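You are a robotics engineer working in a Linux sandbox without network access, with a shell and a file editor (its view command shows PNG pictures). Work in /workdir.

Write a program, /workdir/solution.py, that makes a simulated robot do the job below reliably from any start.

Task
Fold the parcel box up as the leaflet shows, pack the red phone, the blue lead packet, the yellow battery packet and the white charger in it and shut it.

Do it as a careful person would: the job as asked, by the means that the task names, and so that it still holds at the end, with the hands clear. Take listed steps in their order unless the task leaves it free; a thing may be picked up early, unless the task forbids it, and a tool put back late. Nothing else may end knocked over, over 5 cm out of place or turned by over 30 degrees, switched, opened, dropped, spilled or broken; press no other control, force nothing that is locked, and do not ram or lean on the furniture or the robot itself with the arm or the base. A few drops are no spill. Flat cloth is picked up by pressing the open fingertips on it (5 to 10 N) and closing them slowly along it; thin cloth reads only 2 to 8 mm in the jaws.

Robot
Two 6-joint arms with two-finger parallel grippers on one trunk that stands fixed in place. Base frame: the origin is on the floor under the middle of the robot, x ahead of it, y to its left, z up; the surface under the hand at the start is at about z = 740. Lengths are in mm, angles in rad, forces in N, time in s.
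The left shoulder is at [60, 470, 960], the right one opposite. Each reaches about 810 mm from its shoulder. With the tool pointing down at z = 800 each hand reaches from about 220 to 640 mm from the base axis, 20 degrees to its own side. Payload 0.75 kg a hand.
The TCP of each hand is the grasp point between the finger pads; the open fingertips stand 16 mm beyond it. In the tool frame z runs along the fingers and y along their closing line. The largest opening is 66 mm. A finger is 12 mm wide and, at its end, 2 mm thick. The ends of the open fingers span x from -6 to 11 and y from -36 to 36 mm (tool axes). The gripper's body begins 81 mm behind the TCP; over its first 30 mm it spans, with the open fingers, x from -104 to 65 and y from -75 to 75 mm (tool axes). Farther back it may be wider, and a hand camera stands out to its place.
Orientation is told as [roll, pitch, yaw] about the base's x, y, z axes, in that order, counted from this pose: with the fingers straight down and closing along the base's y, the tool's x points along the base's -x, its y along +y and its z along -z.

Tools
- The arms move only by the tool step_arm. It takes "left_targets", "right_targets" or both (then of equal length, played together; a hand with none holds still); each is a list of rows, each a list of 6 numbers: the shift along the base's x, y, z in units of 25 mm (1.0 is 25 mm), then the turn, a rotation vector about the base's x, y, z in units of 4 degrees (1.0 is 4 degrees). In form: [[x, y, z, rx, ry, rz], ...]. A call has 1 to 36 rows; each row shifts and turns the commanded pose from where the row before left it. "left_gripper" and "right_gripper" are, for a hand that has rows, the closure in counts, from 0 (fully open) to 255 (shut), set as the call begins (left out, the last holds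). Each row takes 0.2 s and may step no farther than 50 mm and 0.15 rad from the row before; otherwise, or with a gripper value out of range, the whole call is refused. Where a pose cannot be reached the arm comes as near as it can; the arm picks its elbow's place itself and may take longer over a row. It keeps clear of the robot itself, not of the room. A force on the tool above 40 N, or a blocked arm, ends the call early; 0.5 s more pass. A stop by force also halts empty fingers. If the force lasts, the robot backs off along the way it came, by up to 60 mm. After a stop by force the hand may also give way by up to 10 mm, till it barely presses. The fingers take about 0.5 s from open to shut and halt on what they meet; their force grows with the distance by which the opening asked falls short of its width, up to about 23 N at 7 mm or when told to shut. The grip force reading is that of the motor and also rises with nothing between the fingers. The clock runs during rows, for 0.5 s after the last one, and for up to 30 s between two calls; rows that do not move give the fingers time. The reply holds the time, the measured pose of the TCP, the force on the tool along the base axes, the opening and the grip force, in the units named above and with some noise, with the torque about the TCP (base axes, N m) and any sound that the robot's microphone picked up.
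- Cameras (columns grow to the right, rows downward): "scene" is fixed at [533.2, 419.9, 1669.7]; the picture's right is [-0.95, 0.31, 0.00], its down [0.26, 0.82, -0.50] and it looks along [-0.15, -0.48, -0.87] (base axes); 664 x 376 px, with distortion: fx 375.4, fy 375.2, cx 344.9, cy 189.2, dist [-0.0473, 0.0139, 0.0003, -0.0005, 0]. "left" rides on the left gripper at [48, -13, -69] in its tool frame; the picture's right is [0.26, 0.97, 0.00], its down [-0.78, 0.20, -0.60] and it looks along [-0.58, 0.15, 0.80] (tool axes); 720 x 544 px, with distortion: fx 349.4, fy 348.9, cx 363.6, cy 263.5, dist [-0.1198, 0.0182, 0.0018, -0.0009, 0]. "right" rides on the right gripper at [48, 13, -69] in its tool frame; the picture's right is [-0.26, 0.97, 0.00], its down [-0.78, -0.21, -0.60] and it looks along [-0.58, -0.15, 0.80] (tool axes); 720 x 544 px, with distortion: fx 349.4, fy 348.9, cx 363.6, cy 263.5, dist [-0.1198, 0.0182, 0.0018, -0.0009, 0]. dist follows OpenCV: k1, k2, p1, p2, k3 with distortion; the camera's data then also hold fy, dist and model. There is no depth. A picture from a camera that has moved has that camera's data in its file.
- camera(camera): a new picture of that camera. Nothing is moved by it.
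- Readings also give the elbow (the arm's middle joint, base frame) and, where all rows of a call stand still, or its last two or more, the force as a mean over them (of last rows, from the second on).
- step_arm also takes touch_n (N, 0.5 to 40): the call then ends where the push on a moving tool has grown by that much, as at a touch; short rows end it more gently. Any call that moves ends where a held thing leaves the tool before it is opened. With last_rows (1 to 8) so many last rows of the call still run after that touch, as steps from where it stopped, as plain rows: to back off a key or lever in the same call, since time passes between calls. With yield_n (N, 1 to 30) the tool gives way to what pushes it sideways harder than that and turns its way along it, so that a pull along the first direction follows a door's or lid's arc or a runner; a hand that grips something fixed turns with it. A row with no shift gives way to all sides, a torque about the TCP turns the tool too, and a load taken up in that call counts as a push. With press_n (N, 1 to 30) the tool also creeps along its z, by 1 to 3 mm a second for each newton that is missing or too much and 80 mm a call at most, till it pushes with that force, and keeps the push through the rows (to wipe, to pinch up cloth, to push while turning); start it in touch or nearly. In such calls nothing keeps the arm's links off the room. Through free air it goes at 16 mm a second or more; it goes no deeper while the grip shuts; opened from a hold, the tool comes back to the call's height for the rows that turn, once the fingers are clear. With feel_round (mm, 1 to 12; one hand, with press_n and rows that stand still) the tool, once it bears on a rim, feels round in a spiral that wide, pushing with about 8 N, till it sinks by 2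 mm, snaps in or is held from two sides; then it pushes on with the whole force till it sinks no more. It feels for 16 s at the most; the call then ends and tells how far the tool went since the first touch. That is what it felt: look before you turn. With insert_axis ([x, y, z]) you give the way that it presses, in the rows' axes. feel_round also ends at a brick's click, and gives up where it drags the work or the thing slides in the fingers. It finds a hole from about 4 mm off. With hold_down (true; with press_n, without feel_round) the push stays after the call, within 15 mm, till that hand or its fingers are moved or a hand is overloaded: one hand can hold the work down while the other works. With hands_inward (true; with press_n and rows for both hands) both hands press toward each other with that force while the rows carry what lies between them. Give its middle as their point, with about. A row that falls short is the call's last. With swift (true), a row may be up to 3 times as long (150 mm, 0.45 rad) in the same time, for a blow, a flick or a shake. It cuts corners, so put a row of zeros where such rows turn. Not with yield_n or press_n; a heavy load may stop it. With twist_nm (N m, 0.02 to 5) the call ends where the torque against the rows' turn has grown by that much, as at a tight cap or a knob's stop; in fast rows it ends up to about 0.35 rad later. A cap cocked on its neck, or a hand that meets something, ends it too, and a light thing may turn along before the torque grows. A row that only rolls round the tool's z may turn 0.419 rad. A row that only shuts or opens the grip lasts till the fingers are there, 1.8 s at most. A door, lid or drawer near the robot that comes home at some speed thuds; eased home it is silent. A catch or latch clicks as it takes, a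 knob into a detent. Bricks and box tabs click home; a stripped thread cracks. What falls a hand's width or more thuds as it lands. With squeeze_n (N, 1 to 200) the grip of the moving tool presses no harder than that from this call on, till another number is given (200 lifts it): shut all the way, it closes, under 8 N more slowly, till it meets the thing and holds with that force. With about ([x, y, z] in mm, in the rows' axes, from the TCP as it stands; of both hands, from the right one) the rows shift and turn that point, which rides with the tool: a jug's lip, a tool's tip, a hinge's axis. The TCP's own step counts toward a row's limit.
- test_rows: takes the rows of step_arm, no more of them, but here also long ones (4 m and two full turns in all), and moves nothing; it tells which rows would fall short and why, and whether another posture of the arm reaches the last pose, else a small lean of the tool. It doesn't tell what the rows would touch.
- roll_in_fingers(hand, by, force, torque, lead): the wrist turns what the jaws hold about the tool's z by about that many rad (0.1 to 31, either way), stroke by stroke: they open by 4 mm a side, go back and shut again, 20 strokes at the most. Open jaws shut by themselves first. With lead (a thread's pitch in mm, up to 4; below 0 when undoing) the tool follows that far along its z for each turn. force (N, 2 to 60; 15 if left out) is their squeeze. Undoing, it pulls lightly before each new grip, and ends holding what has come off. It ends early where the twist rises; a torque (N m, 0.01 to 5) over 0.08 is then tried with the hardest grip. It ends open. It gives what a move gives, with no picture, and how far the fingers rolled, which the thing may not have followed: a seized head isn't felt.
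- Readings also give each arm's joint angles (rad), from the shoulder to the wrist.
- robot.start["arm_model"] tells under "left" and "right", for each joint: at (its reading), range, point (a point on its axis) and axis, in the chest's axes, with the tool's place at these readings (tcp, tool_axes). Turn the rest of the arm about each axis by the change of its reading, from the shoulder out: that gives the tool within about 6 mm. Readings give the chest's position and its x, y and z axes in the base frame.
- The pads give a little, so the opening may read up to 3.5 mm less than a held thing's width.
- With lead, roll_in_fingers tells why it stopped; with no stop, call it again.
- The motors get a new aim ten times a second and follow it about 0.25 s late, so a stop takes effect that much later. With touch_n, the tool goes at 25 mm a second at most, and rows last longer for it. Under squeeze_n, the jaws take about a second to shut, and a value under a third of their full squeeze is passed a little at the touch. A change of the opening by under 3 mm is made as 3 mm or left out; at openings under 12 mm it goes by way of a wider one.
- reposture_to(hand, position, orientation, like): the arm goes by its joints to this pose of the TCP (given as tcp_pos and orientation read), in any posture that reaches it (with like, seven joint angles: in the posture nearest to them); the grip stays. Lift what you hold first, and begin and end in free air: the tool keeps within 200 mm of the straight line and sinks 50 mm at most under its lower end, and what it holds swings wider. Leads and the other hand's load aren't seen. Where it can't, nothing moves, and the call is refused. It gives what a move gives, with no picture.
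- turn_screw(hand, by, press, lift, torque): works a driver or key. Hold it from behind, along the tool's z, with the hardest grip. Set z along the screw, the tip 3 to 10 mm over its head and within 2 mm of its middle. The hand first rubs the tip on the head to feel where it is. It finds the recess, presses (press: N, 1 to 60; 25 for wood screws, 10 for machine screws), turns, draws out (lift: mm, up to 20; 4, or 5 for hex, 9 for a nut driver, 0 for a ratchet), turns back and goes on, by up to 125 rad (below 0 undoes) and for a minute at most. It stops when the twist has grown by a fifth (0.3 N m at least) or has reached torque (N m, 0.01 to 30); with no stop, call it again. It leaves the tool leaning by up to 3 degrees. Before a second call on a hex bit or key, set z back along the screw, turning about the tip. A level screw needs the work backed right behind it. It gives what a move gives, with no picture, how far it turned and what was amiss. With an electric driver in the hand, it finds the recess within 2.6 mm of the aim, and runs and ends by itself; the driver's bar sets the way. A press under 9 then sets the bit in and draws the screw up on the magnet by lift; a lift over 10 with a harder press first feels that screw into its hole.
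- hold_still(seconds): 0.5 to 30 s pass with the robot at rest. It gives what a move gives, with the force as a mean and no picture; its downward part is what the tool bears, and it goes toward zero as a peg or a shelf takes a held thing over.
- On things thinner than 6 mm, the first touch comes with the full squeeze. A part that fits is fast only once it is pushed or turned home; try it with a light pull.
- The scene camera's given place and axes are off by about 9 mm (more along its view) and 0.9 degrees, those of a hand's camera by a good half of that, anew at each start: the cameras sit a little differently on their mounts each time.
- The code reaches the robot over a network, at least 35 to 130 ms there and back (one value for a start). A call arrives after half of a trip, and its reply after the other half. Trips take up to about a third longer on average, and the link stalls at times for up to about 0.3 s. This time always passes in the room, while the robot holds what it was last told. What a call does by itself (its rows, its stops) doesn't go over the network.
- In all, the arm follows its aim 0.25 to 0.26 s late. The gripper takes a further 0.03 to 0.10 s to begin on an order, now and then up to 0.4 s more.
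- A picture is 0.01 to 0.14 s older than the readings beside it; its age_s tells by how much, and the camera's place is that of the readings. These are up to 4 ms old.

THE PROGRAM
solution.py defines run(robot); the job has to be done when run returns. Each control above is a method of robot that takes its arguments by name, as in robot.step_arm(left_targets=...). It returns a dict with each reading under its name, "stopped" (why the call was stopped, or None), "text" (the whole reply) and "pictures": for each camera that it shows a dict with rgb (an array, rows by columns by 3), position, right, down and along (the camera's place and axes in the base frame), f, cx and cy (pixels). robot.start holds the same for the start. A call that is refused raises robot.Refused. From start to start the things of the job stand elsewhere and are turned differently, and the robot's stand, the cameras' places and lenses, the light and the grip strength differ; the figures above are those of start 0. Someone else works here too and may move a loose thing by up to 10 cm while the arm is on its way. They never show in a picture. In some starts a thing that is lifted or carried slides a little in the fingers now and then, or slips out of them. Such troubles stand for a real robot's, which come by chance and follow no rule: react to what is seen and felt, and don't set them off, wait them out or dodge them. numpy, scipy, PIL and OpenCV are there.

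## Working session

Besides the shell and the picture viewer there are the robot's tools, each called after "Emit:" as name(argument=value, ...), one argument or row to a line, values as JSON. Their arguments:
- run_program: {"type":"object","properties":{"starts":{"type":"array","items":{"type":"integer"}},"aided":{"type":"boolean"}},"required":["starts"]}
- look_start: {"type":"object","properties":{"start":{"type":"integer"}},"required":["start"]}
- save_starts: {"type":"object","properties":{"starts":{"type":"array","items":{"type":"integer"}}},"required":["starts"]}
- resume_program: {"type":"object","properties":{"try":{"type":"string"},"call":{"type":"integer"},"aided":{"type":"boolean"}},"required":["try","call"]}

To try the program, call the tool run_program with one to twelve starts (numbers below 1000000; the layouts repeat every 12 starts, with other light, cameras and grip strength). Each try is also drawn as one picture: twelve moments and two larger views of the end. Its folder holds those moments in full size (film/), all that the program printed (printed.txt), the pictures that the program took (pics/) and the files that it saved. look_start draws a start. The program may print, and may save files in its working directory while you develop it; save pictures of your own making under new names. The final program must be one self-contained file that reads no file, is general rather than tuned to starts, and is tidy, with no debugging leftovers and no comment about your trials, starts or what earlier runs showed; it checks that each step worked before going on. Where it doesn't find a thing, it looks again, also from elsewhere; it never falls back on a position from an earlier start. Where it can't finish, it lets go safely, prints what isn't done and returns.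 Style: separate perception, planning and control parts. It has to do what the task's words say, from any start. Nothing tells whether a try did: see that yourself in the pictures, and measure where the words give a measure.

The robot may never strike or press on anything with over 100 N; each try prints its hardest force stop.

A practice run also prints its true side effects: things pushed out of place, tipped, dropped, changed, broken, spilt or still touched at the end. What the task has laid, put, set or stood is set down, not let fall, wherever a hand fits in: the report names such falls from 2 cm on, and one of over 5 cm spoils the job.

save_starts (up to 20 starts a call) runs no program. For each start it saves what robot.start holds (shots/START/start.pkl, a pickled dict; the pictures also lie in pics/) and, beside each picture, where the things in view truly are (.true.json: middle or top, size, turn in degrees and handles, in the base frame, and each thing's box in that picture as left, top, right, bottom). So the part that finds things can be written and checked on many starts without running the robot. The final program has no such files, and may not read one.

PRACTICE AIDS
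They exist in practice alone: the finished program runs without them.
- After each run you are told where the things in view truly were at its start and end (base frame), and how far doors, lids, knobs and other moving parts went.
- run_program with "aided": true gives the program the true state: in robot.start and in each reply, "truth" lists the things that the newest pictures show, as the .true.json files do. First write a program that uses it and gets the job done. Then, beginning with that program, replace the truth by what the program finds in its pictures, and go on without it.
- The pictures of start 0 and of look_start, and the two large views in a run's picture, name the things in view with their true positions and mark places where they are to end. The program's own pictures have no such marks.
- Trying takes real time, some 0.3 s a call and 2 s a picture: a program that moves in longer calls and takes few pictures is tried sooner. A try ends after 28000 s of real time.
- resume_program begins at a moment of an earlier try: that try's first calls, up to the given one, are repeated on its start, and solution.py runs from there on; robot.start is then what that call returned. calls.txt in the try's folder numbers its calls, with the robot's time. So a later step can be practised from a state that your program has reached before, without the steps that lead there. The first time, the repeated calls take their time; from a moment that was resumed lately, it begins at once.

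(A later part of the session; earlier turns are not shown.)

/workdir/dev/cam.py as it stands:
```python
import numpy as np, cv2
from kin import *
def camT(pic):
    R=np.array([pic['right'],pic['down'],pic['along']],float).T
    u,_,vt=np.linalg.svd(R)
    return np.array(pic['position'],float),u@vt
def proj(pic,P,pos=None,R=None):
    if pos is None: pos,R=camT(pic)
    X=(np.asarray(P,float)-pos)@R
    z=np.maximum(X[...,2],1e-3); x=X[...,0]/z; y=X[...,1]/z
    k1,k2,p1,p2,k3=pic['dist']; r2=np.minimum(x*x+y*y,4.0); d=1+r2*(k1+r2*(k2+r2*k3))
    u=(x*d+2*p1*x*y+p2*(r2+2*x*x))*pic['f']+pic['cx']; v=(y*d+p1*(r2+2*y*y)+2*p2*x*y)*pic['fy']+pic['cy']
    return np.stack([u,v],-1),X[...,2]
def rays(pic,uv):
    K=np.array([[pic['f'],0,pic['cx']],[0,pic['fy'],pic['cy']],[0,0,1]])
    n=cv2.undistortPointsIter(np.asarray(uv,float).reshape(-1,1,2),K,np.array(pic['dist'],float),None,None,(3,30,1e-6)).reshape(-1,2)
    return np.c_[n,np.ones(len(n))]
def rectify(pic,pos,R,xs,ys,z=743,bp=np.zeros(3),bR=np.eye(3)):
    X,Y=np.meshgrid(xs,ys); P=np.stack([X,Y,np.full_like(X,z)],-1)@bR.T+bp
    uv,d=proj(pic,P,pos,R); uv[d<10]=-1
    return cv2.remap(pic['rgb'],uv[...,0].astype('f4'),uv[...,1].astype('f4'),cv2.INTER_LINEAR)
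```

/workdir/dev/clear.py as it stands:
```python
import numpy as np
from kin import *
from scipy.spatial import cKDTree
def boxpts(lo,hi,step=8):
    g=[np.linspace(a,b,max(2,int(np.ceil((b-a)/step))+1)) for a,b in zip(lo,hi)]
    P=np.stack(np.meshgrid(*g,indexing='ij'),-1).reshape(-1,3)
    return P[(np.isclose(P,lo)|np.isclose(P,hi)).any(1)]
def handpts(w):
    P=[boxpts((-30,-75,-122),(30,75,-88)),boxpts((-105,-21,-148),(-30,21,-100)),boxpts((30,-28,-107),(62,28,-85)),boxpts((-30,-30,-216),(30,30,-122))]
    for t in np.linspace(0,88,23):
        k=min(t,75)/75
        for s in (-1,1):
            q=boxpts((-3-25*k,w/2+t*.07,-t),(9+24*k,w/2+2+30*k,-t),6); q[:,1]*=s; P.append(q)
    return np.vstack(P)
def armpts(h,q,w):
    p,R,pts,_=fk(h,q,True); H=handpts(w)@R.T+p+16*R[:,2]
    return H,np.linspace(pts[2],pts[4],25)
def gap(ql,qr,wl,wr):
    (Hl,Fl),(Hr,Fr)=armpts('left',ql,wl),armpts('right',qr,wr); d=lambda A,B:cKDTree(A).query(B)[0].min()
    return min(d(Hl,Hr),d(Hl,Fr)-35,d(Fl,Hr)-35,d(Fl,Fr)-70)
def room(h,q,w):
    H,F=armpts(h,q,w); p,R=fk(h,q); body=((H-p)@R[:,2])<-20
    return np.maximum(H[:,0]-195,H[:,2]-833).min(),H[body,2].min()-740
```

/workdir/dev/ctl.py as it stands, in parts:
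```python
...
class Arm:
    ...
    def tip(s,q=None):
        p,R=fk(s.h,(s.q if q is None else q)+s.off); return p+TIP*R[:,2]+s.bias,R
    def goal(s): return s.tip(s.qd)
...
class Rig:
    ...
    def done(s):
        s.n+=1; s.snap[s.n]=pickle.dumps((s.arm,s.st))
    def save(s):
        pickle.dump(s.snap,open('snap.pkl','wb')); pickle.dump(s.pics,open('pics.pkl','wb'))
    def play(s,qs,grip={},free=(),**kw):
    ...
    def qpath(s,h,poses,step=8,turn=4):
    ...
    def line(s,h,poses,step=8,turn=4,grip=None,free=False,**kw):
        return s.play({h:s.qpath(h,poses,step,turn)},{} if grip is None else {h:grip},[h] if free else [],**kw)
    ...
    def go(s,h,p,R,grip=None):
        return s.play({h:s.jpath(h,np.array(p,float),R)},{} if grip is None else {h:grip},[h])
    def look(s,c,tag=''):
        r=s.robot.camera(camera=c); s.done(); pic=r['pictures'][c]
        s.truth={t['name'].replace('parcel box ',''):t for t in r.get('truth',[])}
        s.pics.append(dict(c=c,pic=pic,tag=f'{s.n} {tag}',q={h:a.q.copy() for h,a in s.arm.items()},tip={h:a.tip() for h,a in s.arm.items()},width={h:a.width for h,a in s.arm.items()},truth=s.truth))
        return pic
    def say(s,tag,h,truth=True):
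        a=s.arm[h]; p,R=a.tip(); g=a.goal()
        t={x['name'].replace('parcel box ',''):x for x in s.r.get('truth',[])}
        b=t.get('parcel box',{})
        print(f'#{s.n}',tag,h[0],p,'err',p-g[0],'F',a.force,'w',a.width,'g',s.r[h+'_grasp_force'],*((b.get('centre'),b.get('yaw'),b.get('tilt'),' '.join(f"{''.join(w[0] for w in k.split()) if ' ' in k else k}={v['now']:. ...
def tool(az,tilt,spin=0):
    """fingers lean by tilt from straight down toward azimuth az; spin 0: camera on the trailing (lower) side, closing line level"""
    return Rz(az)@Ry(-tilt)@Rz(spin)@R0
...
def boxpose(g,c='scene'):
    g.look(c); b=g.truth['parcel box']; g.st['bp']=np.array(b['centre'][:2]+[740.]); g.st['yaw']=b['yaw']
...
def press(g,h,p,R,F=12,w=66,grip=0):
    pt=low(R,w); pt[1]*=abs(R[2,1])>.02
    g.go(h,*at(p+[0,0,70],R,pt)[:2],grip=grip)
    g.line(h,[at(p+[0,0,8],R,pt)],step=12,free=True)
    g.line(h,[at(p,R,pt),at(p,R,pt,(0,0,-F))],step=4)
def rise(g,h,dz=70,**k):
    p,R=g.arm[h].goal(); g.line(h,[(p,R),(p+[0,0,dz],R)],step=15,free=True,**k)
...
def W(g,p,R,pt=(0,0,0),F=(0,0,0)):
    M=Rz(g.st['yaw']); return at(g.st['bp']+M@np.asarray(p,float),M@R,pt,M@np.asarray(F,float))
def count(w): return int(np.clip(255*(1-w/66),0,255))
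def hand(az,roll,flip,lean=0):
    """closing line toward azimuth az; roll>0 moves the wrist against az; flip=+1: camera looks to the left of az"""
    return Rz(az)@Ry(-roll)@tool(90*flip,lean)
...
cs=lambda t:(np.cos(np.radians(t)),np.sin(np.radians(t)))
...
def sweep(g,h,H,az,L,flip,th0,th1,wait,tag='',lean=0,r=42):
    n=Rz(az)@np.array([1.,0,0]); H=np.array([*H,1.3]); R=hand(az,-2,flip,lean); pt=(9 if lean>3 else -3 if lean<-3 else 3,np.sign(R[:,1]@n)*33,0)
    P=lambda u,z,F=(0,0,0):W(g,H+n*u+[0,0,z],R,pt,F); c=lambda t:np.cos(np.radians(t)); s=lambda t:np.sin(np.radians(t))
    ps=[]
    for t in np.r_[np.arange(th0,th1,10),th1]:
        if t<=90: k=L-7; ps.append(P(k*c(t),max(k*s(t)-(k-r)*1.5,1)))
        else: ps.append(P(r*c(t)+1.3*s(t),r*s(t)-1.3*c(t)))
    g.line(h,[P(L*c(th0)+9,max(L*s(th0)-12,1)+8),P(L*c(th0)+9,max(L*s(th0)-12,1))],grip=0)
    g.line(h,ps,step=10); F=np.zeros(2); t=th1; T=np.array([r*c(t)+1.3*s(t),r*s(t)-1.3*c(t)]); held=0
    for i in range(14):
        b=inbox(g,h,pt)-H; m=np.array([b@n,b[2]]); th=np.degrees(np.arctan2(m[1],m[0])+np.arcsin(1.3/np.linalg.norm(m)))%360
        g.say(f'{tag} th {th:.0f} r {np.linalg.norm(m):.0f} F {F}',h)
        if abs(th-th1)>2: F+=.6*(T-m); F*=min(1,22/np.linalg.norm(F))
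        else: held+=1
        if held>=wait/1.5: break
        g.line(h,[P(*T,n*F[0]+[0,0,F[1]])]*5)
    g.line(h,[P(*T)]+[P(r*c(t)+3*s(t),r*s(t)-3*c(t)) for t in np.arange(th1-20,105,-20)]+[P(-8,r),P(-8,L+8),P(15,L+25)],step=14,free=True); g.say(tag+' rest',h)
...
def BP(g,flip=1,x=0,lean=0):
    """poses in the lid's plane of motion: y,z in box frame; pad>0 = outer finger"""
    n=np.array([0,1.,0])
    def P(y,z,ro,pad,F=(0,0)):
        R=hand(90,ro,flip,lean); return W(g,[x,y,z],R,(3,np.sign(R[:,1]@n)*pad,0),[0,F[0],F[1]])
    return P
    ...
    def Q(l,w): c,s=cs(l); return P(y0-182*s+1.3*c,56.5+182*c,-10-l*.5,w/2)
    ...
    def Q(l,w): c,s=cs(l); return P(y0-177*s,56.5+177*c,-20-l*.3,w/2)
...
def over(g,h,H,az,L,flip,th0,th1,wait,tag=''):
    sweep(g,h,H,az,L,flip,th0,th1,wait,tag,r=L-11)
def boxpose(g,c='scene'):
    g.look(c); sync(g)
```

Emit:
resume_program(
  try="039_start7",
  call=287,
  aided=true,
)

```text
start 7: the program ran to its end; ended at 748 s after 33 calls; force stops 0; side effects: px box lid is still touched; picture: runs/041_start7/film.png
truly, at the start (base frame, mm): parcel box middle [374.0, -13.0, 741.0], turned -173.0 degrees; red phone middle [289.0, 369.0, 748.0], turned -99.0 degrees; parcel box inside top [375.0, -14.0, 743.0], turned -173.0 degrees; blue lead packet middle [414.0, 263.0, 750.0], turned 144.0 degrees; yellow battery packet middle [570.0, 366.0, 748.0], turned 21.0 degrees; white charger middle [302.0, 276.0, 752.0], turned 53.0 degrees; parcel box right side middle [246.0, -28.0, 741.0], turned to 0.0 degrees (shut 90.0, open 0.0); parcel box right front ear middle [233.0, 79.0, 741.0], turned to -0.0 degrees (shut 90.0, open 0.0); parcel box front wall middle [361.0, 96.0, 741.0], turned to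 -0.0 degrees (shut 90.0, open 0.0); parcel box wall top middle [358.0, 127.0, 741.0], turned to -0.0 degrees (shut 90.0, open 0.0); parcel box right back ear middle [259.0, -135.0, 741.0], turned to 0.0 degrees (shut 90.0, open 0.0); parcel box inner wall middle [354.0, 157.0, 741.0], turned to -0.0 degrees (shut 90.0, open 0.0); parcel box back wall middle [387.0, -121.0, 741.0], turned to -0.0 degrees (shut 90.0, open 0.0); parcel box left side middle [503.0, 3.0, 741.0], turned to 0.0 degrees (shut 90.0, open 0.0); parcel box left front ear middle [490.0, 110.0, 741.0], turned to -0.0 degrees (shut 90.0, open 0.0); parcel box right lid wing middle [283.0, -242.0, 741.0], turned to 0.0 degrees (shut 90.0, open 0.0)
truly, at the end (base frame, mm): parcel box middle [406.0, 97.0, 741.0], turned 180.0 degrees; red phone middle [354.0, 90.0, 751.0], turned 180.0 degrees; blue lead packet middle [403.0, 90.0, 753.0], turned 175.0 degrees; white charger middle [459.0, 124.0, 755.0], turned 1.0 degrees; parcel box lid middle [404.0, -116.0, 741.0], turned to 0.1 degrees (shut 90.0, open 0.0); parcel box back wall middle [405.0, -12.0, 741.0], turned to -0.1 degrees (shut 90.0, open 0.0); parcel box left lid wing middle [523.0, -120.0, 744.0], turned to 7.0 degrees (shut 90.0, open 0.0); parcel box right back ear middle [333.0, 19.0, 770.0], turned to 88.5 degrees (shut 90.0, open 0.0); parcel box lid flap middle [404.0, -214.0, 749.0], turned to 19.1 degrees (shut 90.0, open 0.0); parcel box right lid wing middle [286.0, -119.0, 743.0], turned to 4.5 degrees (shut 90.0, open 0.0); parcel box right side middle [304.0, 98.0, 769.0], turned to 88.7 degrees (shut 90.0, open 0.0); parcel box inner wall middle [406.0, 172.0, 771.0], turned to 100.2 degrees (shut 90.0, open 0.0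); parcel box wall top middle [406.0, 176.0, 797.0], turned to 78.9 degrees (shut 90.0, open 0.0); box leaflet middle [733.0, 10.0, 873.0], turned -96.0 degrees
truly, parts that move: parcel box right side turns from 90 (shut) to 0 (open) degrees: 0 at the start, 0 to 88.7 on the way, 88.7 at the end; parcel box right front ear turns from 90 (shut) to 0 (open) degrees: -0 at the start, -0 to -0 on the way, -0 at the end; parcel box front wall turns from 90 (shut) to 0 (open) degrees: -0 at the start, -0 to 89.6 on the way, 89.6 at the end; parcel box wall top turns from 90 (shut) to 0 (open) degrees: -0 at the start, -0 to 79 on the way, 78.9 at the end; parcel box right back ear turns from 90 (shut) to 0 (open) degrees: 0 at the start, 0 to 88.5 on the way, 88.5 at the end; parcel box inner wall turns from 90 (shut) to 0 (open) degrees: -0 at the start, -0 to 100.2 on the way, 100.2 at the end; parcel box back wall turns from 90 (shut) to 0 (open) degrees: -0 at the start, -0.1 to 40 on the way, -0.1 at the end; parcel box left side turns from 90 (shut) to 0 (open) degrees: 0 at the start, 0 to 88.7 on the way, 88.7 at the end
9.6] err [ 1.3 -0.1 -0.4] F [-3.8 -3.9  1.7] w 65.8 g 0.0 None None None iw=100 ls=89 lf=19 rlw=4 rs=89
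#299 wing th 171 r 38 F [0. 0.] r [ 379.3 -161.8  750. ] err [ 1.6  0.2 -0.1] F [-3.5 -2.6  2.2] w 65.8 g 0.0 None None None iw=100 ls=89 lf=19 rlw=4 rs=89
#300 wing th 170 r 38 F [0. 0.] r [ 379.5 -161.7  750.1] err [1.8 0.3 0. ] F [-3.  -2.9  1.2] w 65.8 g 0.0 None None None iw=100 ls=89 lf=19 rlw=4 rs=89
  !301 gap 6 deck 64 table 47
#301 wing rest r [ 327.7 -162.4  816.2] err [ 0.7 -0.4  1.3] F [ 5.5  5.8 -3.1] w 65.8 g 0.1 None None None iw=100 ls=89 lf=19 rlw=4 rs=89
#304 flat l [400.1 -70.1 747.4] err [1.1 0.4 0.2] F [-0.6  0.1 18.2] w 66.0 g 0.0 None None None iw=100 ls=89 lf=19 rlw=4 rs=89
  !305 gap 4 deck 91 table 114
#307 wing2 land r [ 528.4 -164.1  740.9] err [ 0.4 -2.1 -0.5] F [-3.4 -3.  24.5] w 66.0 g 0.9 None None None iw=100 ls=89 lf=19 rlw=4 rs=89
#308 wing2 shut r [ 522.5 -163.8  741.4] err [-1.2 -1.8 -0.2] F [ 1.6  1.1 11.1] w 49.4 g 8.0 None None None iw=100 ls=89 lf=19 rlw=4 rs=89
d 3.6
#309 wing2 top r [ 516.6 -164.2  755. ] err [ 0.4 -2.2 -1.5] F [9.8 5.1 7.7] w 44.5 g 0.1 None None None iw=100 llw=5 ls=89 lf=19 rlw=4 rs=89
#311 wing2 rel r [ 528.4 -162.6  751.5] err [ 0.4 -0.6  0.9] F [-12.   -7.7   1. ] w 65.7 g 0.0 None None None iw=100 llw=5 ls=89 lf=19 rlw=4 rs=89
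  !313 gap 12 deck 173 table 45
#313 wing2 th 170 r 36 F [0. 0.] r [ 436.6 -162.4  750.1] err [ 0.3 -0.4 -0. ] F [3.4 2.4 1.8] w 65.7 g 0.0 None None None iw=100 llw=7 ls=89 lf=19 rlw=4 rs=89
#314 wing2 th 171 r 37 F [0. 0.] r [ 435.9 -162.7  749.5] err [-0.4 -0.7 -0.5] F [1.6 1.9 2.1] w 65.7 g 0.1 None None None iw=100 llw=7 ls=89 lf=19 rlw=4 rs=89
#315 wing2 th 172 r 37 F [0. 0.] r [ 435.6 -162.5  749.1] err [-0.7 -0.5 -0.9] F [1.8 1.4 2.3] w 65.7 g 0.2 None None None iw=100 llw=7 ls=89 lf=19 rlw=4 rs=89
#316 wing2 th 172 r 37 F [0. 0.] r [ 435.2 -162.6  748.8] err [-1.1 -0.6 -1.3] F [1.6 0.9 1.5] w 65.7 g 0.2 None None None iw=100 llw=7 ls=89 lf=19 rlw=4 rs=89
#317 wing2 th 173 r 38 F [0.7 0.8] r [ 435.  -162.6  748.6] err [-1.3 -0.6 -1.5] F [-0.1  0.2 -1.1] w 65.7 g 0.0 None None None iw=100 llw=7 ls=89 lf=19 rlw=4 rs=89
#318 wing2 th 172 r 36 F [1.4 1.8] r [ 436.9 -164.2  748.9] err [ 0.6 -2.2 -1.1] F [ 1.8  1.7 -2.2] w 65.7 g 0.1 None None None iw=100 llw=7 ls=89 lf=19 rlw=4 rs=89
  !319 gap 12 deck 173 table 45
#319 wing2 rest r [ 486.8 -162.4  815.4] err [-0.2 -0.4  0.5] F [-11.2  -7.3  -0.1] w 65.7 g 0.0 None None None iw=100 llw=7 ls=89 lf=19 rlw=4 rs=89
```

```bash
cd /workdir; head -8 runs/041_start7/printed.txt | cut -c1-220; grep -E "land|shut|top|^d" runs/02[12]_start7/printed.txt | cut -c1-170 | head -20
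```

```text
#291 wing land r [ 285.1 -164.1  740.2] err [-1.  -2.1 -1.2] F [ 2.2  0.6 19.1] w 66.0 g 0.1 None None None iw=100 ls=89 lf=19 rs=89
#292 wing shut r [ 290.3 -164.   740.8] err [ 0.1 -2.  -0.7] F [-1.2 -2.2 22.2] w 53.8 g 13.7 None None None iw=100 ls=89 lf=19 rs=89
d 8.0
#293 wing top r [ 296.2 -163.4  754.9] err [ 0.3 -1.4 -2.7] F [-5.4 -5.9 20.2] w 46.1 g 0.1 None None None iw=100 ls=89 lf=19 rlw=4 rs=89
#295 wing rel r [ 286.5 -162.9  752.2] err [ 0.5 -0.9  1.6] F [ 5.8  5.2 -4.5] w 65.8 g 0.1 None None None iw=100 ls=89 lf=19 rlw=4 rs=89
  !297 gap 6 deck 24 table 41
#297 wing th 171 r 37 F [0. 0.] r [ 378.6 -162.5  749.6] err [ 0.9 -0.5 -0.4] F [-6.2 -6.1  2.2] w 65.8 g 0.0 None None None iw=100 ls=89 lf=19 rlw=4 rs=89
#298 wing th 171 r 38 F [0. 0.] r [ 379.  -162.1  749.6] err [ 1.3 -0.1 -0.4] F [-3.8 -3.9  1.7] w 65.8 g 0.0 None None None iw=100 ls=89 lf=19 rlw=4 rs=89
runs/021_start7/printed.txt:#22 far land r [ 548.4 -168.   741.3] err [-2.1 -1.5 -0.1] F [-4.1 -3.  24.5] w 66.0 g 0.1 [419.0, -124.0, 741.0] -178.0 0 
runs/021_start7/printed.txt:#23 far shut r [ 549.9 -168.   741.9] err [ 2.  -1.4  0.4] F [ 0.4 -1.5  9.7] w 52.8 g 10.1 [419.0, -124.0, 741.0] -179.0 0 
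runs/021_start7/printed.txt:d -0.6
runs/021_start7/printed.txt:#24 far top r [ 544.4 -169.6  755.5] err [ 3.  -2.8  0.2] F [17.2  8.6  8.1] w 51.6 g 8.5 [418.0, -124.0, 741.0] -179.0 0 ls=30
runs/022_start7/printed.txt:#44 near land r [ 288.9 -186.6  740.7] err [-1.1 -1.4 -0.7] F [ 2.1  0.8 22.5] w 66.0 g 0.0 [417.0, -124.0, 741.0] -179.0 0 lfe=-16 ls=87
runs/022_start7/printed.txt:#45 near shut r [ 291.7 -187.   741. ] err [-1.  -1.8 -0.5] F [-7.5 -5.9 22.8] w 59.3 g 14.3 [417.0, -124.0, 741.0] -179.0 0 lfe=-16 ls=87
runs/022_start7/printed.txt:d 5.9
runs/022_start7/printed.txt:#46 near top r [ 293.4 -186.4  755.2] err [-2.8 -1.3 -1.6] F [-9.7 -6.5 23.5] w 54.2 g 8.6 [417.0, -124.0, 741.0] -179.0 0 lfe=-16 ls=87 rs=31
```

```bash
cd /workdir; cat > solution.py <<'E'
import sys; sys.path.insert(0,'/workdir/dev')
from ctl import *
def run(robot):
    g=Rig(robot,('041_start7',292)); h='right'
    try:
        g.look(h); n=np.array([1.,0,0]); H=np.array([98,255,2.6]); d=10
        def PB(ro,w,F,dz=0):
            R=hand(0,ro,1); return W(g,H-n*(d+1)+[0,0,dz],R,(3,-np.sign(R[:,1]@n)*(w/2+1),0),(0,0,-F))
        for ro in (2,6,10,14,18,22):
            g.line(h,[PB(ro,54.8,22)]); R=g.arm[h].tip()[1]; g.say(f'ro{ro} {np.degrees(np.arcsin(R[2,1])):.1f}',h)
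            if ro in (6,14): g.look(h)
    finally: g.save()
E

```

```text
(no output)
```

Emit:
resume_program(
  try="041_start7",
  call=292,
  aided=true,
)

```text
start 7: the program ran to its end; ended at 692 s after 9 calls; force stops 0; side effects: px box lid is still touched; picture: runs/042_start7/film.png
truly, at the start (base frame, mm): parcel box middle [374.0, -13.0, 741.0], turned -173.0 degrees; red phone middle [289.0, 369.0, 748.0], turned -99.0 degrees; parcel box inside top [375.0, -14.0, 743.0], turned -173.0 degrees; blue lead packet middle [414.0, 263.0, 750.0], turned 144.0 degrees; yellow battery packet middle [570.0, 366.0, 748.0], turned 21.0 degrees; white charger middle [302.0, 276.0, 752.0], turned 53.0 degrees; parcel box right side middle [246.0, -28.0, 741.0], turned to 0.0 degrees (shut 90.0, open 0.0); parcel box right front ear middle [233.0, 79.0, 741.0], turned to -0.0 degrees (shut 90.0, open 0.0); parcel box front wall middle [361.0, 96.0, 741.0], turned to -0.0 degrees (shut 90.0, open 0.0); parcel box wall top middle [358.0, 127.0, 741.0], turned to -0.0 degrees (shut 90.0, open 0.0); parcel box right back ear middle [259.0, -135.0, 741.0], turned to 0.0 degrees (shut 90.0, open 0.0); parcel box inner wall middle [354.0, 157.0, 741.0], turned to -0.0 degrees (shut 90.0, open 0.0); parcel box back wall middle [387.0, -121.0, 741.0], turned to -0.0 degrees (shut 90.0, open 0.0); parcel box left side middle [503.0, 3.0, 741.0], turned to 0.0 degrees (shut 90.0, open 0.0); parcel box left front ear middle [490.0, 110.0, 741.0], turned to -0.0 degrees (shut 90.0, open 0.0); parcel box right lid wing middle [283.0, -242.0, 741.0], turned to 0.0 degrees (shut 90.0, open 0.0)
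truly, at the end (base frame, mm): parcel box middle [406.0, 96.0, 742.0], turned 180.0 degrees; red phone middle [354.0, 89.0, 752.0], turned 180.0 degrees; parcel box inside top [406.0, 94.0, 743.0], turned 180.0 degrees; blue lead packet middle [403.0, 89.0, 753.0], turned 175.0 degrees; yellow battery packet middle [459.0, 57.0, 751.0], turned 1.0 degrees; white charger middle [459.0, 123.0, 755.0], turned 1.0 degrees; parcel box right lid wing middle [287.0, -120.0, 743.0], turned to 5.5 degrees (shut 90.0, open 0.0); parcel box lid middle [406.0, -117.0, 741.0], turned to 0.1 degrees (shut 90.0, open 0.0); parcel box back wall middle [406.0, -13.0, 741.0], turned to -0.1 degrees (shut 90.0, open 0.0); parcel box left back ear middle [479.0, 16.0, 770.0], turned to 87.6 degrees (shut 90.0, open 0.0); parcel box lid flap middle [405.0, -215.0, 749.0], turned to 19.2 degrees (shut 90.0, open 0.0); parcel box right back ear middle [333.0, 17.0, 770.0], turned to 88.6 degrees (shut 90.0, open 0.0); parcel box left lid wing middle [524.0, -121.0, 742.0], turned to 0.2 degrees (shut 90.0, open 0.0); parcel box left side middle [508.0, 96.0, 769.0], turned to 88.7 degrees (shut 90.0, open 0.0); parcel box right side middle [304.0, 96.0, 769.0], turned to 88.7 degrees (shut 90.0, open 0.0); parcel box inner wall middle [407.0, 171.0, 771.0], turned to 100.1 degrees (shut 90.0, open 0.0)
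truly, parts that move: parcel box right side turns from 90 (shut) to 0 (open) degrees: 0 at the start, 0 to 88.7 on the way, 88.7 at the end; parcel box right front ear turns from 90 (shut) to 0 (open) degrees: -0 at the start, -0 to -0 on the way, -0 at the end; parcel box front wall turns from 90 (shut) to 0 (open) degrees: -0 at the start, -0 to 89.6 on the way, 89.6 at the end; parcel box wall top turns from 90 (shut) to 0 (open) degrees: -0 at the start, -0 to 79 on the way, 79 at the end; parcel box right back ear turns from 90 (shut) to 0 (open) degrees: 0 at the start, 0 to 88.6 on the way, 88.6 at the end; parcel box inner wall turns from 90 (shut) to 0 (open) degrees: -0 at the start, -0 to 100.1 on the way, 100.1 at the end; parcel box back wall turns from 90 (shut) to 0 (open) degrees: -0 at the start, -0.1 to 40 on the way, -0.1 at the end; parcel box left side turns from 90 (shut) to 0 (open) degrees: 0 at the start, 0 to 88.7 on the way, 88.7 at the end
#294 ro2 -2.3 r [ 290.  -164.   742.4] err [-1.6 -2.  -1.1] F [-4.6 -6.1 21.8] w 52.9 g 14.9 [406.0, 96.0, 742.0] 180.0 0 iw=100 lbe=88 ls=89 lf=19 rlw=5 rs=89 wt=79
#295 ro6 -6.4 r [ 290.4 -163.9  744.7] err [-1.4 -1.9 -0.8] F [-5.4 -6.4 22. ] w 52.6 g 13.8 [406.0, 96.0, 742.0] 180.0 0 iw=100 lbe=88 ls=89 lf=19 rlw=10 rs=89 wt=79
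#297 ro10 -10.2 r [ 290.6 -163.8  746.4] err [-1.5 -1.8 -1.1] F [-5.8 -5.9 20.9] w 52.5 g 12.9 [406.0, 96.0, 742.0] 180.0 0 iw=100 lbe=88 ls=89 lf=19 rlw=14 rs=89 wt=79
#298 ro14 -14.4 r [ 291.1 -163.8  748.3] err [-1.3 -1.8 -1.2] F [-6.2 -6.4 20.9] w 52.3 g 12.3 [406.0, 96.0, 742.0] 180.0 0 iw=100 lbe=88 ls=89 lf=19 rlw=19 rs=89 wt=79
#300 ro18 -18.2 r [ 291.8 -163.8  750.2] err [-1.2 -1.8 -1.2] F [-6.1 -6.  20. ] w 51.7 g 10.9 [406.0, 96.0, 742.0] 180.0 0 iw=100 lbe=88 ls=89 lf=19 rlw=23 rs=89 wt=79
#301 ro22 -22.1 r [ 294.5 -163.7  751.1] err [ 0.8 -1.7 -2.2] F [-4.2 -3.6 18.8] w 46.8 g 0.1 [406.0, 96.0, 742.0] 180.0 0 iw=100 lbe=88 ls=89 lf=19 rlw=6 rs=89 wt=79
```

```bash
cd /workdir
cat >> dev/ctl.py <<'E'
def lift(g,h,H,az,L,flip,tag='',z=2.6,ro=32,sq=18,wait=2,d=None):
    n=Rz(az)@np.array([1.,0,0]); H=np.array([*H,z]); a=g.arm[h]
    if d is None: d=min((66-L)/2,7)
    def PB(ro,w,F,dz=0,Fl=0):
        R=hand(az,ro,flip); return W(g,H-n*(d+1)+[0,0,dz],R,(3,-np.sign(R[:,1]@n)*(w/2+1),0),np.array([0,0,-F])-n*Fl)
    g.go(h,*PB(-2,66,0,75)[:2],grip=0); g.line(h,[PB(-2,66,0,8)],free=True,step=12)
    g.line(h,[PB(-2,66,0),PB(-2,66,20)],step=3)
    w=L+d; g.line(h,[PB(-2,w,22,0,4)]*5,grip=count(w-20),squeeze_n=sq); g.say(tag+' shut',h)
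    w=a.width+1; g.line(h,[PB(ro*.6,w-1,22,0,4)]+[PB(ro,w-3,22,0,4)]*int(1+wait*5),turn=4); g.say(tag+' top',h)
    g.line(h,[PB(ro*.7,w,8),PB(ro*.4,w,4)],turn=5,squeeze_n=6)
    g.line(h,[PB(ro*.2,66,0,3),PB(0,66,0,8)],grip=0,turn=5); g.say(tag+' rel',h)
E
cat > solution.py <<'E'
import sys; sys.path.insert(0,'/workdir/dev')
from ctl import *
def run(robot):
    g=Rig(robot,('039_start7',287)); h='left'; r='right'
    try:
        g.look(r); g.arm[r].bias=np.array([-2.,-4,0]); g.st.update(bp=np.array([406.5,96,740]),yaw=180)
        lift(g,r,(98,253),0,47.5,1,'wing',d=11); over(g,r,(98,253),0,47.5,1,17,170,6,'wing')
        rise(g,r,40); rise(g,h,8); R=tool(90,33); Q=lambda y,z,F=0:W(g,[8,y,z],R,(3,0,0),(0,0,-F)); g.line(h,[Q(164,13),Q(164,5.6),Q(164,5.6,20)],step=6)
        g.arm[r].bias=np.array([-4.,0,0])
        lift(g,r,(-98,253),180,47.5,-1,'wing2',d=11); over(g,r,(-98,253),180,47.5,-1,17,170,6,'wing2')
        g.look(r)
    finally: g.save()
E
sed -i "s/g.say(f'{tag} th {th:.0f} r {np.linalg.norm(m):.0f} F {F}',h)/if i==0 or held>=wait\/1.5-1: g.say(f'{tag} th {th:.0f} r {np.linalg.norm(m):.0f} F {F}',h)/" dev/ctl.py; python3 dev/dry.py 406 95 180 | tail -1
```

```text
  !304 after wing rest gap 4 deck 91 table 114Traceback (most recent call last):
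  File "/workdir/dev/dry.py", line 17, in <module>
    runpy.run_path('/workdir/solution.py')['run'](R); print('dry ok')
    ~~~~~~~~~~~~~~~~~~~~~~~~~~~~~~~~~~~~~~~~~~~~~^^^
  File "/workdir/solution.py", line 10, in run
    lift(g,r,(-98,253),180,47.5,-1,'wing2',d=11); over(g,r,(-98,253),180,47.5,-1,17,170,6,'wing2')
    ~~~~^^^^^^^^^^^^^^^^^^^^^^^^^^^^^^^^^^^^^^^^
  File "/workdir/dev/ctl.py", line 403, in lift
    w=a.width+1; g.line(h,[PB(ro*.6,w-1,22,0,4)]+[PB(ro,w-3,22,0,4)]*int(1+wait*5),turn=4); g.say(tag+' top',h)
                 ~~~~~~^^^^^^^^^^^^^^^^^^^^^^^^^^^^^^^^^^^^^^^^^^^^^^^^^^^^^^^^^^^^^^^^^^^
  File "/workdir/dev/ctl.py", line 105, in line
    return s.play({h:s.qpath(h,poses,step,turn)},{} if grip is None else {h:grip},[h] if free else [],**kw)
                     ~~~~~~~^^^^^^^^^^^^^^^^^^^
  File "/workdir/dev/ctl.py", line 100, in qpath
    if not ok(q,.02): raise RuntimeError(f'unreachable {h} {p} {q}')
                      ^^^^^^^^^^^^^^^^^^^^^^^^^^^^^^^^^^^^^^^^^^^^^^
RuntimeError: unreachable right [ 508.9 -160.   752.8] [ 0.7  0.7  1.6 -0.9  0.5  3. ]
```

Emit:
resume_program(
  try="039_start7",
  call=287,
  aided=true,
)

```text
start 7: the program ran to its end; ended at 751 s after 35 calls; force stops 0; side effects: px box lid is still touched; picture: runs/043_start7/film.png
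truly, at the start (base frame, mm): parcel box middle [374.0, -13.0, 741.0], turned -173.0 degrees; red phone middle [289.0, 369.0, 748.0], turned -99.0 degrees; parcel box inside top [375.0, -14.0, 743.0], turned -173.0 degrees; blue lead packet middle [414.0, 263.0, 750.0], turned 144.0 degrees; yellow battery packet middle [570.0, 366.0, 748.0], turned 21.0 degrees; white charger middle [302.0, 276.0, 752.0], turned 53.0 degrees; parcel box right side middle [246.0, -28.0, 741.0], turned to 0.0 degrees (shut 90.0, open 0.0); parcel box right front ear middle [233.0, 79.0, 741.0], turned to -0.0 degrees (shut 90.0, open 0.0); parcel box front wall middle [361.0, 96.0, 741.0], turned to -0.0 degrees (shut 90.0, open 0.0); parcel box wall top middle [358.0, 127.0, 741.0], turned to -0.0 degrees (shut 90.0, open 0.0); parcel box right back ear middle [259.0, -135.0, 741.0], turned to 0.0 degrees (shut 90.0, open 0.0); parcel box inner wall middle [354.0, 157.0, 741.0], turned to -0.0 degrees (shut 90.0, open 0.0); parcel box back wall middle [387.0, -121.0, 741.0], turned to -0.0 degrees (shut 90.0, open 0.0); parcel box left side middle [503.0, 3.0, 741.0], turned to 0.0 degrees (shut 90.0, open 0.0); parcel box left front ear middle [490.0, 110.0, 741.0], turned to -0.0 degrees (shut 90.0, open 0.0); parcel box right lid wing middle [283.0, -242.0, 741.0], turned to 0.0 degrees (shut 90.0, open 0.0)
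truly, at the end (base frame, mm): parcel box middle [406.0, 96.0, 741.0], turned 179.0 degrees; red phone middle [354.0, 90.0, 751.0], turned 178.0 degrees; parcel box inside top [406.0, 94.0, 743.0], turned 179.0 degrees; blue lead packet middle [403.0, 89.0, 753.0], turned 174.0 degrees; yellow battery packet middle [458.0, 56.0, 751.0], turned 0.0 degrees; white charger middle [460.0, 122.0, 755.0], turned -1.0 degrees; parcel box lid middle [401.0, -117.0, 741.0], turned to 0.1 degrees (shut 90.0, open 0.0); parcel box back wall middle [404.0, -13.0, 741.0], turned to -0.1 degrees (shut 90.0, open 0.0); parcel box left lid wing middle [494.0, -123.0, 762.0], turned to 99.9 degrees (shut 90.0, open 0.0); parcel box right lid wing middle [308.0, -118.0, 762.0], turned to 99.5 degrees (shut 90.0, open 0.0); parcel box right back ear middle [332.0, 19.0, 770.0], turned to 88.5 degrees (shut 90.0, open 0.0); parcel box left back ear middle [477.0, 15.0, 770.0], turned to 87.6 degrees (shut 90.0, open 0.0); parcel box lid flap middle [399.0, -215.0, 749.0], turned to 19.1 degrees (shut 90.0, open 0.0); parcel box right side middle [304.0, 99.0, 769.0], turned to 88.7 degrees (shut 90.0, open 0.0); parcel box left side middle [509.0, 94.0, 769.0], turned to 88.7 degrees (shut 90.0, open 0.0); parcel box inner wall middle [408.0, 171.0, 771.0], turned to 100.2 degrees (shut 90.0, open 0.0)
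truly, parts that move: parcel box right side turns from 90 (shut) to 0 (open) degrees: 0 at the start, 0 to 88.7 on the way, 88.7 at the end; parcel box right front ear turns from 90 (shut) to 0 (open) degrees: -0 at the start, -0 to -0 on the way, -0 at the end; parcel box front wall turns from 90 (shut) to 0 (open) degrees: -0 at the start, -0 to 89.6 on the way, 89.6 at the end; parcel box wall top turns from 90 (shut) to 0 (open) degrees: -0 at the start, -0 to 79 on the way, 78.9 at the end; parcel box right back ear turns from 90 (shut) to 0 (open) degrees: 0 at the start, 0 to 88.5 on the way, 88.5 at the end; parcel box inner wall turns from 90 (shut) to 0 (open) degrees: -0 at the start, -0 to 100.2 on the way, 100.2 at the end; parcel box back wall turns from 90 (shut) to 0 (open) degrees: -0 at the start, -0.1 to 40 on the way, -0.1 at the end; parcel box left side turns from 90 (shut) to 0 (open) degrees: 0 at the start, 0 to 88.7 on the way, 88.7 at the end
#292 wing shut r [ 291.  -163.5  740.8] err [ 0.7 -3.5 -0.7] F [-11.9  -8.8  25.6] w 54.3 g 15.6 [406.0, 96.0, 742.0] 180.0 0 fw=90 iw=100 lbe=88 ls=89 lf=19 rs=89 wt=79
#293 wing top r [ 291.  -162.4  754.7] err [-6.5 -2.4 -2.3] F [-18.5 -10.7  26.5] w 44.3 g 12.6 [406.0, 96.0, 742.0] 180.0 0 fw=90 iw=100 lbe=88 ls=89 lf=19 rs=89 wt=79
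#295 wing rel r [ 287.4 -160.9  752.4] err [ 0.9 -0.9  1.8] F [ 5.8  5.1 -4.6] w 65.8 g 0.1 [406.0, 97.0, 741.0] 180.0 0 fw=90 iw=100 lbe=88 ls=89 lf=19 rs=89 wt=79
  !297 gap 6 deck 23 table 41
#297 wing th 167 r 37 F [0. 0.] r [ 377.5 -160.1  751.9] err [ 0.3 -0.1  1.8] F [-4.8 -6.1  5.9] w 65.9 g 0.5 [406.0, 97.0, 741.0] 180.0 0 fw=90 iw=100 lbe=88 ls=89 lf=19 rs=89 wt=79
#301 wing th 170 r 38 F [ 0.2 -1.1] r [ 378.3 -159.3  750.3] err [1.1 0.7 0.2] F [-3.5 -4.3  3.1] w 66.0 g 0.5 [406.0, 97.0, 741.0] 180.0 0 fw=90 iw=100 lbe=88 ls=89 lf=19 rs=89 wt=79
  !302 gap 5 deck 63 table 48
#302 wing rest r [ 327.2 -160.9  815.4] err [ 0.7 -0.9  0.5] F [ 5.6  6.8 -2.9] w 65.8 g 0.0 [406.0, 97.0, 741.0] 180.0 0 fw=90 iw=100 lbe=88 ls=89 lf=19 rs=89 wt=79
  !306 gap 4 deck 91 table 114
#309 wing2 shut r [ 522.6 -161.7  741.6] err [-0.1 -1.7  0. ] F [ 5.6 -1.3  9.4] w 49.8 g 10.5 [406.0, 97.0, 742.0] 180.0 0 fw=90 iw=100 lbe=88 ls=89 lf=19 rs=89 wt=79
#310 wing2 top r [ 517.9 -165.4  755.6] err [ 4.3 -5.4 -0.2] F [20.4  6.5  7.2] w 41.6 g 10.1 [407.0, 96.0, 742.0] 179.0 0 fw=90 iw=100 lbe=88 llw=36 ls=89 lf=19 rs=89 wt=79
#312 wing2 rel r [ 526.7 -160.6  751.9] err [ 0.2 -0.6  1.3] F [-12.   -8.4   2.9] w 65.7 g 0.1 [407.0, 96.0, 741.0] 179.0 0 fw=90 iw=100 lbe=88 llw=16 ls=89 lf=19 rs=89 wt=79
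  !314 gap 12 deck 173 table 41
#314 wing2 th 160 r 35 F [0. 0.] r [ 439.5 -159.4  755.2] err [3.7 0.6 5.2] F [0.6 0.  7.9] w 65.7 g 0.0 [407.0, 96.0, 741.0] 179.0 0 fw=90 iw=100 lbe=88 llw=152 ls=89 lf=19 rs=89 wt=79
#320 wing2 th 171 r 37 F [ 0.2 -1.8] r [ 435.  -161.2  750. ] err [-0.8 -1.2 -0. ] F [0.8 1.6 0.4] w 65.5 g 0.0 [407.0, 96.0, 741.0] 179.0 0 fw=90 iw=100 lbe=88 llw=166 ls=89 lf=19 rs=89 wt=79
  !321 gap 11 deck 173 table 48
#321 wing2 rest r [ 486.4 -161.4  814.9] err [-0.1 -1.4 -0.1] F [-11.1  -7.2   0.3] w 65.7 g 0.0 [406.0, 96.0, 741.0] 179.0 0 fw=90 iw=100 lbe=88 llw=100 ls=89 lf=19 rs=89 wt=79
```

```bash
cd /workdir
cat >> dev/ctl.py <<'E'
def flapsweep(g,h,th0=19,th1=105,w=24):
    P=BP(g,1); L=48.5; y0=290.5
    E=lambda t,d,F=0:P(y0+L*cs(t)[0]+d*.47,1.3+L*cs(t)[1]-d,-25,w/2,(-F,0))
    g.go(h,*P(y0+L+14,90,-25,w/2)[:2],grip=count(w)); g.line(h,[P(y0+L+14,8,-25,w/2)],step=12,free=True)
    g.line(h,[E(th0,9,3),E(35,9,3),E(50,10,2)]+[P(y0+37*cs(t)[0]+1.3,1.3+37*cs(t)[1],-25,w/2,(-2,0)) for t in (65,80,95)+(th1,)*20],step=7); g.say('flap',h)
    g.line(h,[P(y0+25,38,-25,w/2),P(y0+45,30,-25,w/2),P(y0+80,30,-25,w/2)] if 0 else [P(y0+8,40,-25,w/2),P(y0+22,62,-25,w/2),P(y0+50,110,-25,w/2)],step=12,free=True); g.say('flap rest',h)
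def lidpt(bw,lam,r,o=1.3):
    c,s=cs(bw); c2,s2=cs(bw+lam); return np.array([0,81.6+55.2*c+r*c2+o*s2,1.3+55.2*s+r*s2-o*c2])
def flappt(al,ph,l,o=1.3):
    c,s=cs(ph-al); return lidpt(90,90-al,153.7,0)+[0,-l*c-o*s,-l*s+o*c]
E
cat > solution.py <<'E'
import sys; sys.path.insert(0,'/workdir/dev')
from ctl import *
def run(robot):
    g=Rig(robot,('043_start7',322)); h='left'; r='right'
    try:
        boxpose(g,r); g.arm[r].bias=np.array([-3.,-4,0]); p,R=g.arm[r].goal(); g.line(r,[(p+[0,-110,50],R)],step=20)
        flapsweep(g,r); p,R=g.arm[r].goal(); g.line(r,[(p+[0,-50,60],R)],step=20)
        Q=lambda y,z:W(g,[8,y,z],tool(90,33),(3,0,0)); g.line(h,[Q(164,5.6),Q(157,38),Q(137,64),Q(100,120)],step=10); g.go(h,*W(g,[0,-130,130],tool(90,60))[:2],grip=count(30)); g.say('free',h); g.look(h)
        R=lambda l:tool(-90,l); g.go(r,*W(g,[0,340,130],R(68))[:2],grip=count(40)); g.line(r,[W(g,[0,320,45],R(68))],step=15,free=True); g.look(r)
        g.line(r,[W(g,[0,268,45],R(68))],step=10); g.say('under',r)
        for ps in (((15,8),(30,12),(45,15)),((60,17),(75,18),(90,20)),((90,30),(90,40)),((90,50),(90,58))):
            g.line(r,[W(g,lidpt(b,l,128),R(68 if b<90 else 68-(l-20)*.5),(-3 if b<60 else 3,0,0)) for b,l in ps],step=10); g.say(f'{ps[-1]}',r)
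        g.look(h); g.look('scene')
    finally: g.save()
E
python3 dev/dry.py 406 95 180
```

```text
dry ok
```

Emit:
resume_program(
  try="043_start7",
  call=322,
  aided=true,
)

```text
start 7: the program ran to its end; ended at 802 s after 20 calls; force stops 0; side effects: px box lid is still touched; picture: runs/044_start7/film.png
truly, at the start (base frame, mm): parcel box middle [374.0, -13.0, 741.0], turned -173.0 degrees; red phone middle [289.0, 369.0, 748.0], turned -99.0 degrees; parcel box inside top [375.0, -14.0, 743.0], turned -173.0 degrees; blue lead packet middle [414.0, 263.0, 750.0], turned 144.0 degrees; yellow battery packet middle [570.0, 366.0, 748.0], turned 21.0 degrees; white charger middle [302.0, 276.0, 752.0], turned 53.0 degrees; parcel box right side middle [246.0, -28.0, 741.0], turned to 0.0 degrees (shut 90.0, open 0.0); parcel box right front ear middle [233.0, 79.0, 741.0], turned to -0.0 degrees (shut 90.0, open 0.0); parcel box front wall middle [361.0, 96.0, 741.0], turned to -0.0 degrees (shut 90.0, open 0.0); parcel box wall top middle [358.0, 127.0, 741.0], turned to -0.0 degrees (shut 90.0, open 0.0); parcel box right back ear middle [259.0, -135.0, 741.0], turned to 0.0 degrees (shut 90.0, open 0.0); parcel box inner wall middle [354.0, 157.0, 741.0], turned to -0.0 degrees (shut 90.0, open 0.0); parcel box back wall middle [387.0, -121.0, 741.0], turned to -0.0 degrees (shut 90.0, open 0.0); parcel box left side middle [503.0, 3.0, 741.0], turned to 0.0 degrees (shut 90.0, open 0.0); parcel box left front ear middle [490.0, 110.0, 741.0], turned to -0.0 degrees (shut 90.0, open 0.0); parcel box right lid wing middle [283.0, -242.0, 741.0], turned to 0.0 degrees (shut 90.0, open 0.0)
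truly, at the end (base frame, mm): parcel box middle [408.0, 121.0, 741.0], turned 178.0 degrees; red phone middle [356.0, 115.0, 751.0], turned 178.0 degrees; blue lead packet middle [405.0, 113.0, 753.0], turned 174.0 degrees; yellow battery packet middle [460.0, 81.0, 751.0], turned 0.0 degrees; white charger middle [462.0, 145.0, 755.0], turned -1.0 degrees; parcel box lid middle [408.0, 95.0, 849.0], turned to 45.9 degrees (shut 90.0, open 0.0); parcel box lid flap middle [410.0, 173.0, 897.0], turned to 57.7 degrees (shut 90.0, open 0.0); parcel box wall top middle [410.0, 199.0, 797.0], turned to 78.8 degrees (shut 90.0, open 0.0); parcel box left lid wing middle [502.0, 110.0, 837.0], turned to 99.8 degrees (shut 90.0, open 0.0); parcel box right lid wing middle [315.0, 115.0, 837.0], turned to 99.4 degrees (shut 90.0, open 0.0); parcel box front wall middle [411.0, 203.0, 769.0], turned to 89.6 degrees (shut 90.0, open 0.0); parcel box inner wall middle [410.0, 196.0, 771.0], turned to 100.3 degrees (shut 90.0, open 0.0); parcel box back wall middle [406.0, 40.0, 769.0], turned to 90.4 degrees (shut 90.0, open 0.0); parcel box left back ear middle [479.0, 41.0, 770.0], turned to 90.0 degrees (shut 90.0, open 0.0); parcel box left side middle [511.0, 118.0, 769.0], turned to 88.7 degrees (shut 90.0, open 0.0); parcel box right back ear middle [334.0, 45.0, 770.0], turned to 90.0 degrees (shut 90.0, open 0.0)
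truly, parts that move: parcel box right side turns from 90 (shut) to 0 (open) degrees: 0 at the start, 0 to 88.7 on the way, 88.7 at the end; parcel box right front ear turns from 90 (shut) to 0 (open) degrees: -0 at the start, -0 to -0 on the way, -0 at the end; parcel box front wall turns from 90 (shut) to 0 (open) degrees: -0 at the start, -0 to 89.6 on the way, 89.6 at the end; parcel box wall top turns from 90 (shut) to 0 (open) degrees: -0 at the start, -0 to 79 on the way, 78.8 at the end; parcel box right back ear turns from 90 (shut) to 0 (open) degrees: 0 at the start, 0 to 90 on the way, 90 at the end; parcel box inner wall turns from 90 (shut) to 0 (open) degrees: -0 at the start, -0 to 100.3 on the way, 100.3 at the end; parcel box back wall turns from 90 (shut) to 0 (open) degrees: -0 at the start, -0.1 to 90.4 on the way, 90.4 at the end; parcel box left side turns from 90 (shut) to 0 (open) degrees: 0 at the start, 0 to 88.7 on the way, 88.7 at the end
#327 flap r [ 407.5 -168.3  792.2] err [ 3.2  7.1 10.1] F [-3.6 -2.2 12.6] w 22.8 g 0.1 [406.0, 97.0, 741.0] 179.0 0 iw=100 lbe=88 llw=100 ls=89 lf=104 rlw=100 rs=89 wt=79
#328 flap rest r [ 403.1 -233.8  855.8] err [-0.1 -0.2  0.7] F [ 6.5  3.4 -4.1] w 23.7 g 0.2 [406.0, 97.0, 742.0] 179.0 0 iw=100 lbe=88 llw=100 ls=89 lf=58 rlw=100 rs=89 wt=79
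#331 free l [406.4 224.6 871.3] err [-1.9 -1.4  1.3] F [ 6.  -2.  -4.3] w 30.0 g 0.1 [406.0, 96.0, 741.0] 179.0 0 fw=90 iw=100 lbe=88 llw=100 ls=89 lid=4 lf=58 rlw=100 rs=89 wt=79
#336 under r [ 401.4 -172.9  785.4] err [ 0.1 -0.9  0.4] F [-5.7 -3.3  4.3] w 39.6 g 0.0 [407.0, 109.0, 741.0] 179.0 0 bw=8 fw=90 iw=100 lbe=88 llw=100 ls=89 lid=6 lf=58 rlw=100 rs=89 wt=79
#337 (45, 15) r [402.9 -91.1 888.4] err [ 0.2 -0.3  0.6] F [-1.5 -1.7 -4. ] w 39.6 g 0.1 [408.0, 121.0, 741.0] 178.0 0 bw=39 fw=90 iw=100 lbe=88 llw=100 ls=89 lid=14 lf=58 rlw=100 rs=89 wt=79
#338 (90, 20) r [406.4  56.6 920.9] err [ 1.1 -1.5  0.8] F [-6.2 -7.4  2.3] w 39.6 g 0.1 [408.0, 121.0, 741.0] 178.0 0 bw=79 fw=90 iw=100 lbe=89 llw=100 lid=22 lf=58 rbe=89 rlw=100 rs=89 wt=79
#339 (90, 40) r [407.9  96.5 900.9] err [ 1.9 -0.8  3. ] F [-7.7 -8.5  2.8] w 39.6 g 0.0 [408.0, 121.0, 741.0] 178.0 0 bw=90 fw=90 iw=100 lbe=90 llw=100 ls=89 lid=26 lf=58 rbe=90 rlw=100 wt=79
#340 (90, 58) r [408.3 123.8 873.6] err [ 1.8 -0.5  5.9] F [ -7.7 -10.5   1.9] w 39.6 g 0.1 [408.0, 121.0, 741.0] 178.0 0 bw=90 fw=90 iw=100 lbe=90 llw=100 ls=89 lid=46 lf=58 rbe=90 rlw=99 wt=79
```

```bash
cd /workdir
cat > solution.py <<'E'
import sys; sys.path.insert(0,'/workdir/dev')
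from ctl import *
def run(robot):
    g=Rig(robot,('044_start7',342)); h='left'; r='right'
    try:
        boxpose(g,r); g.st.update(bp=np.array([408,121,740.]),yaw=178)
        RP=lambda al,F=0:W(g,lidpt(90,90-al,114),tool(-90,49-(30-al)*.3),(9,0,0),(0,0,-F))
        LP=lambda al,ph,o=1.3:W(g,flappt(al,ph,23,o),tool(90,62),(3,0,0))
        g.line(r,[RP(38),RP(30)]); g.say('30',r); g.look(h)
        g.line(h,[LP(30,58,14)],free=True); g.look(h)
        g.line(h,[LP(30,58),LP(29,80),LP(27,100),LP(25,115)],step=4); g.say('flap',h)
        g.play({h:g.qpath(h,[LP(a,115) for a in (22,19,16,14)],step=20),r:g.qpath(r,[RP(a) for a in (22,19,16,14)],step=30,turn=9)}); g.say('in',h); g.look(h)
        g.line(h,[LP(14,100,4),LP(14,90,40)]); g.say('off',h)
        g.line(r,[RP(8),RP(3),RP(0),RP(-1,6)]+[RP(-1,6)]*15,step=5); g.say('shut',r)
        rise(g,r,60); g.say('free',r); robot.hold_still(seconds=10); g.done(); g.look(h); g.say('end',r); g.look('scene')
    finally: g.save()
E
python3 dev/dry.py 408 121 178
```

```text
Traceback (most recent call last):
  File "/workdir/dev/dry.py", line 17, in <module>
    runpy.run_path('/workdir/solution.py')['run'](R); print('dry ok')
    ~~~~~~~~~~~~~~~~~~~~~~~~~~~~~~~~~~~~~~~~~~~~~^^^
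  File "/workdir/solution.py", line 14, in run
    g.line(r,[RP(8),RP(3),RP(0),RP(-1,6)]+[RP(-1,6)]*15,step=5); g.say('shut',r)
    ~~~~~~^^^^^^^^^^^^^^^^^^^^^^^^^^^^^^^^^^^^^^^^^^^^^^^^^^^^^
  File "/workdir/dev/ctl.py", line 105, in line
    return s.play({h:s.qpath(h,poses,step,turn)},{} if grip is None else {h:grip},[h] if free else [],**kw)
                     ~~~~~~~^^^^^^^^^^^^^^^^^^^
  File "/workdir/dev/ctl.py", line 100, in qpath
    if not ok(q,.02): raise RuntimeError(f'unreachable {h} {p} {q}')
                      ^^^^^^^^^^^^^^^^^^^^^^^^^^^^^^^^^^^^^^^^^^^^^^
RuntimeError: unreachable right [409.3 159.1 816.4] [ 1.   1.2  0.5  0.4  0.9 -0.7]
```

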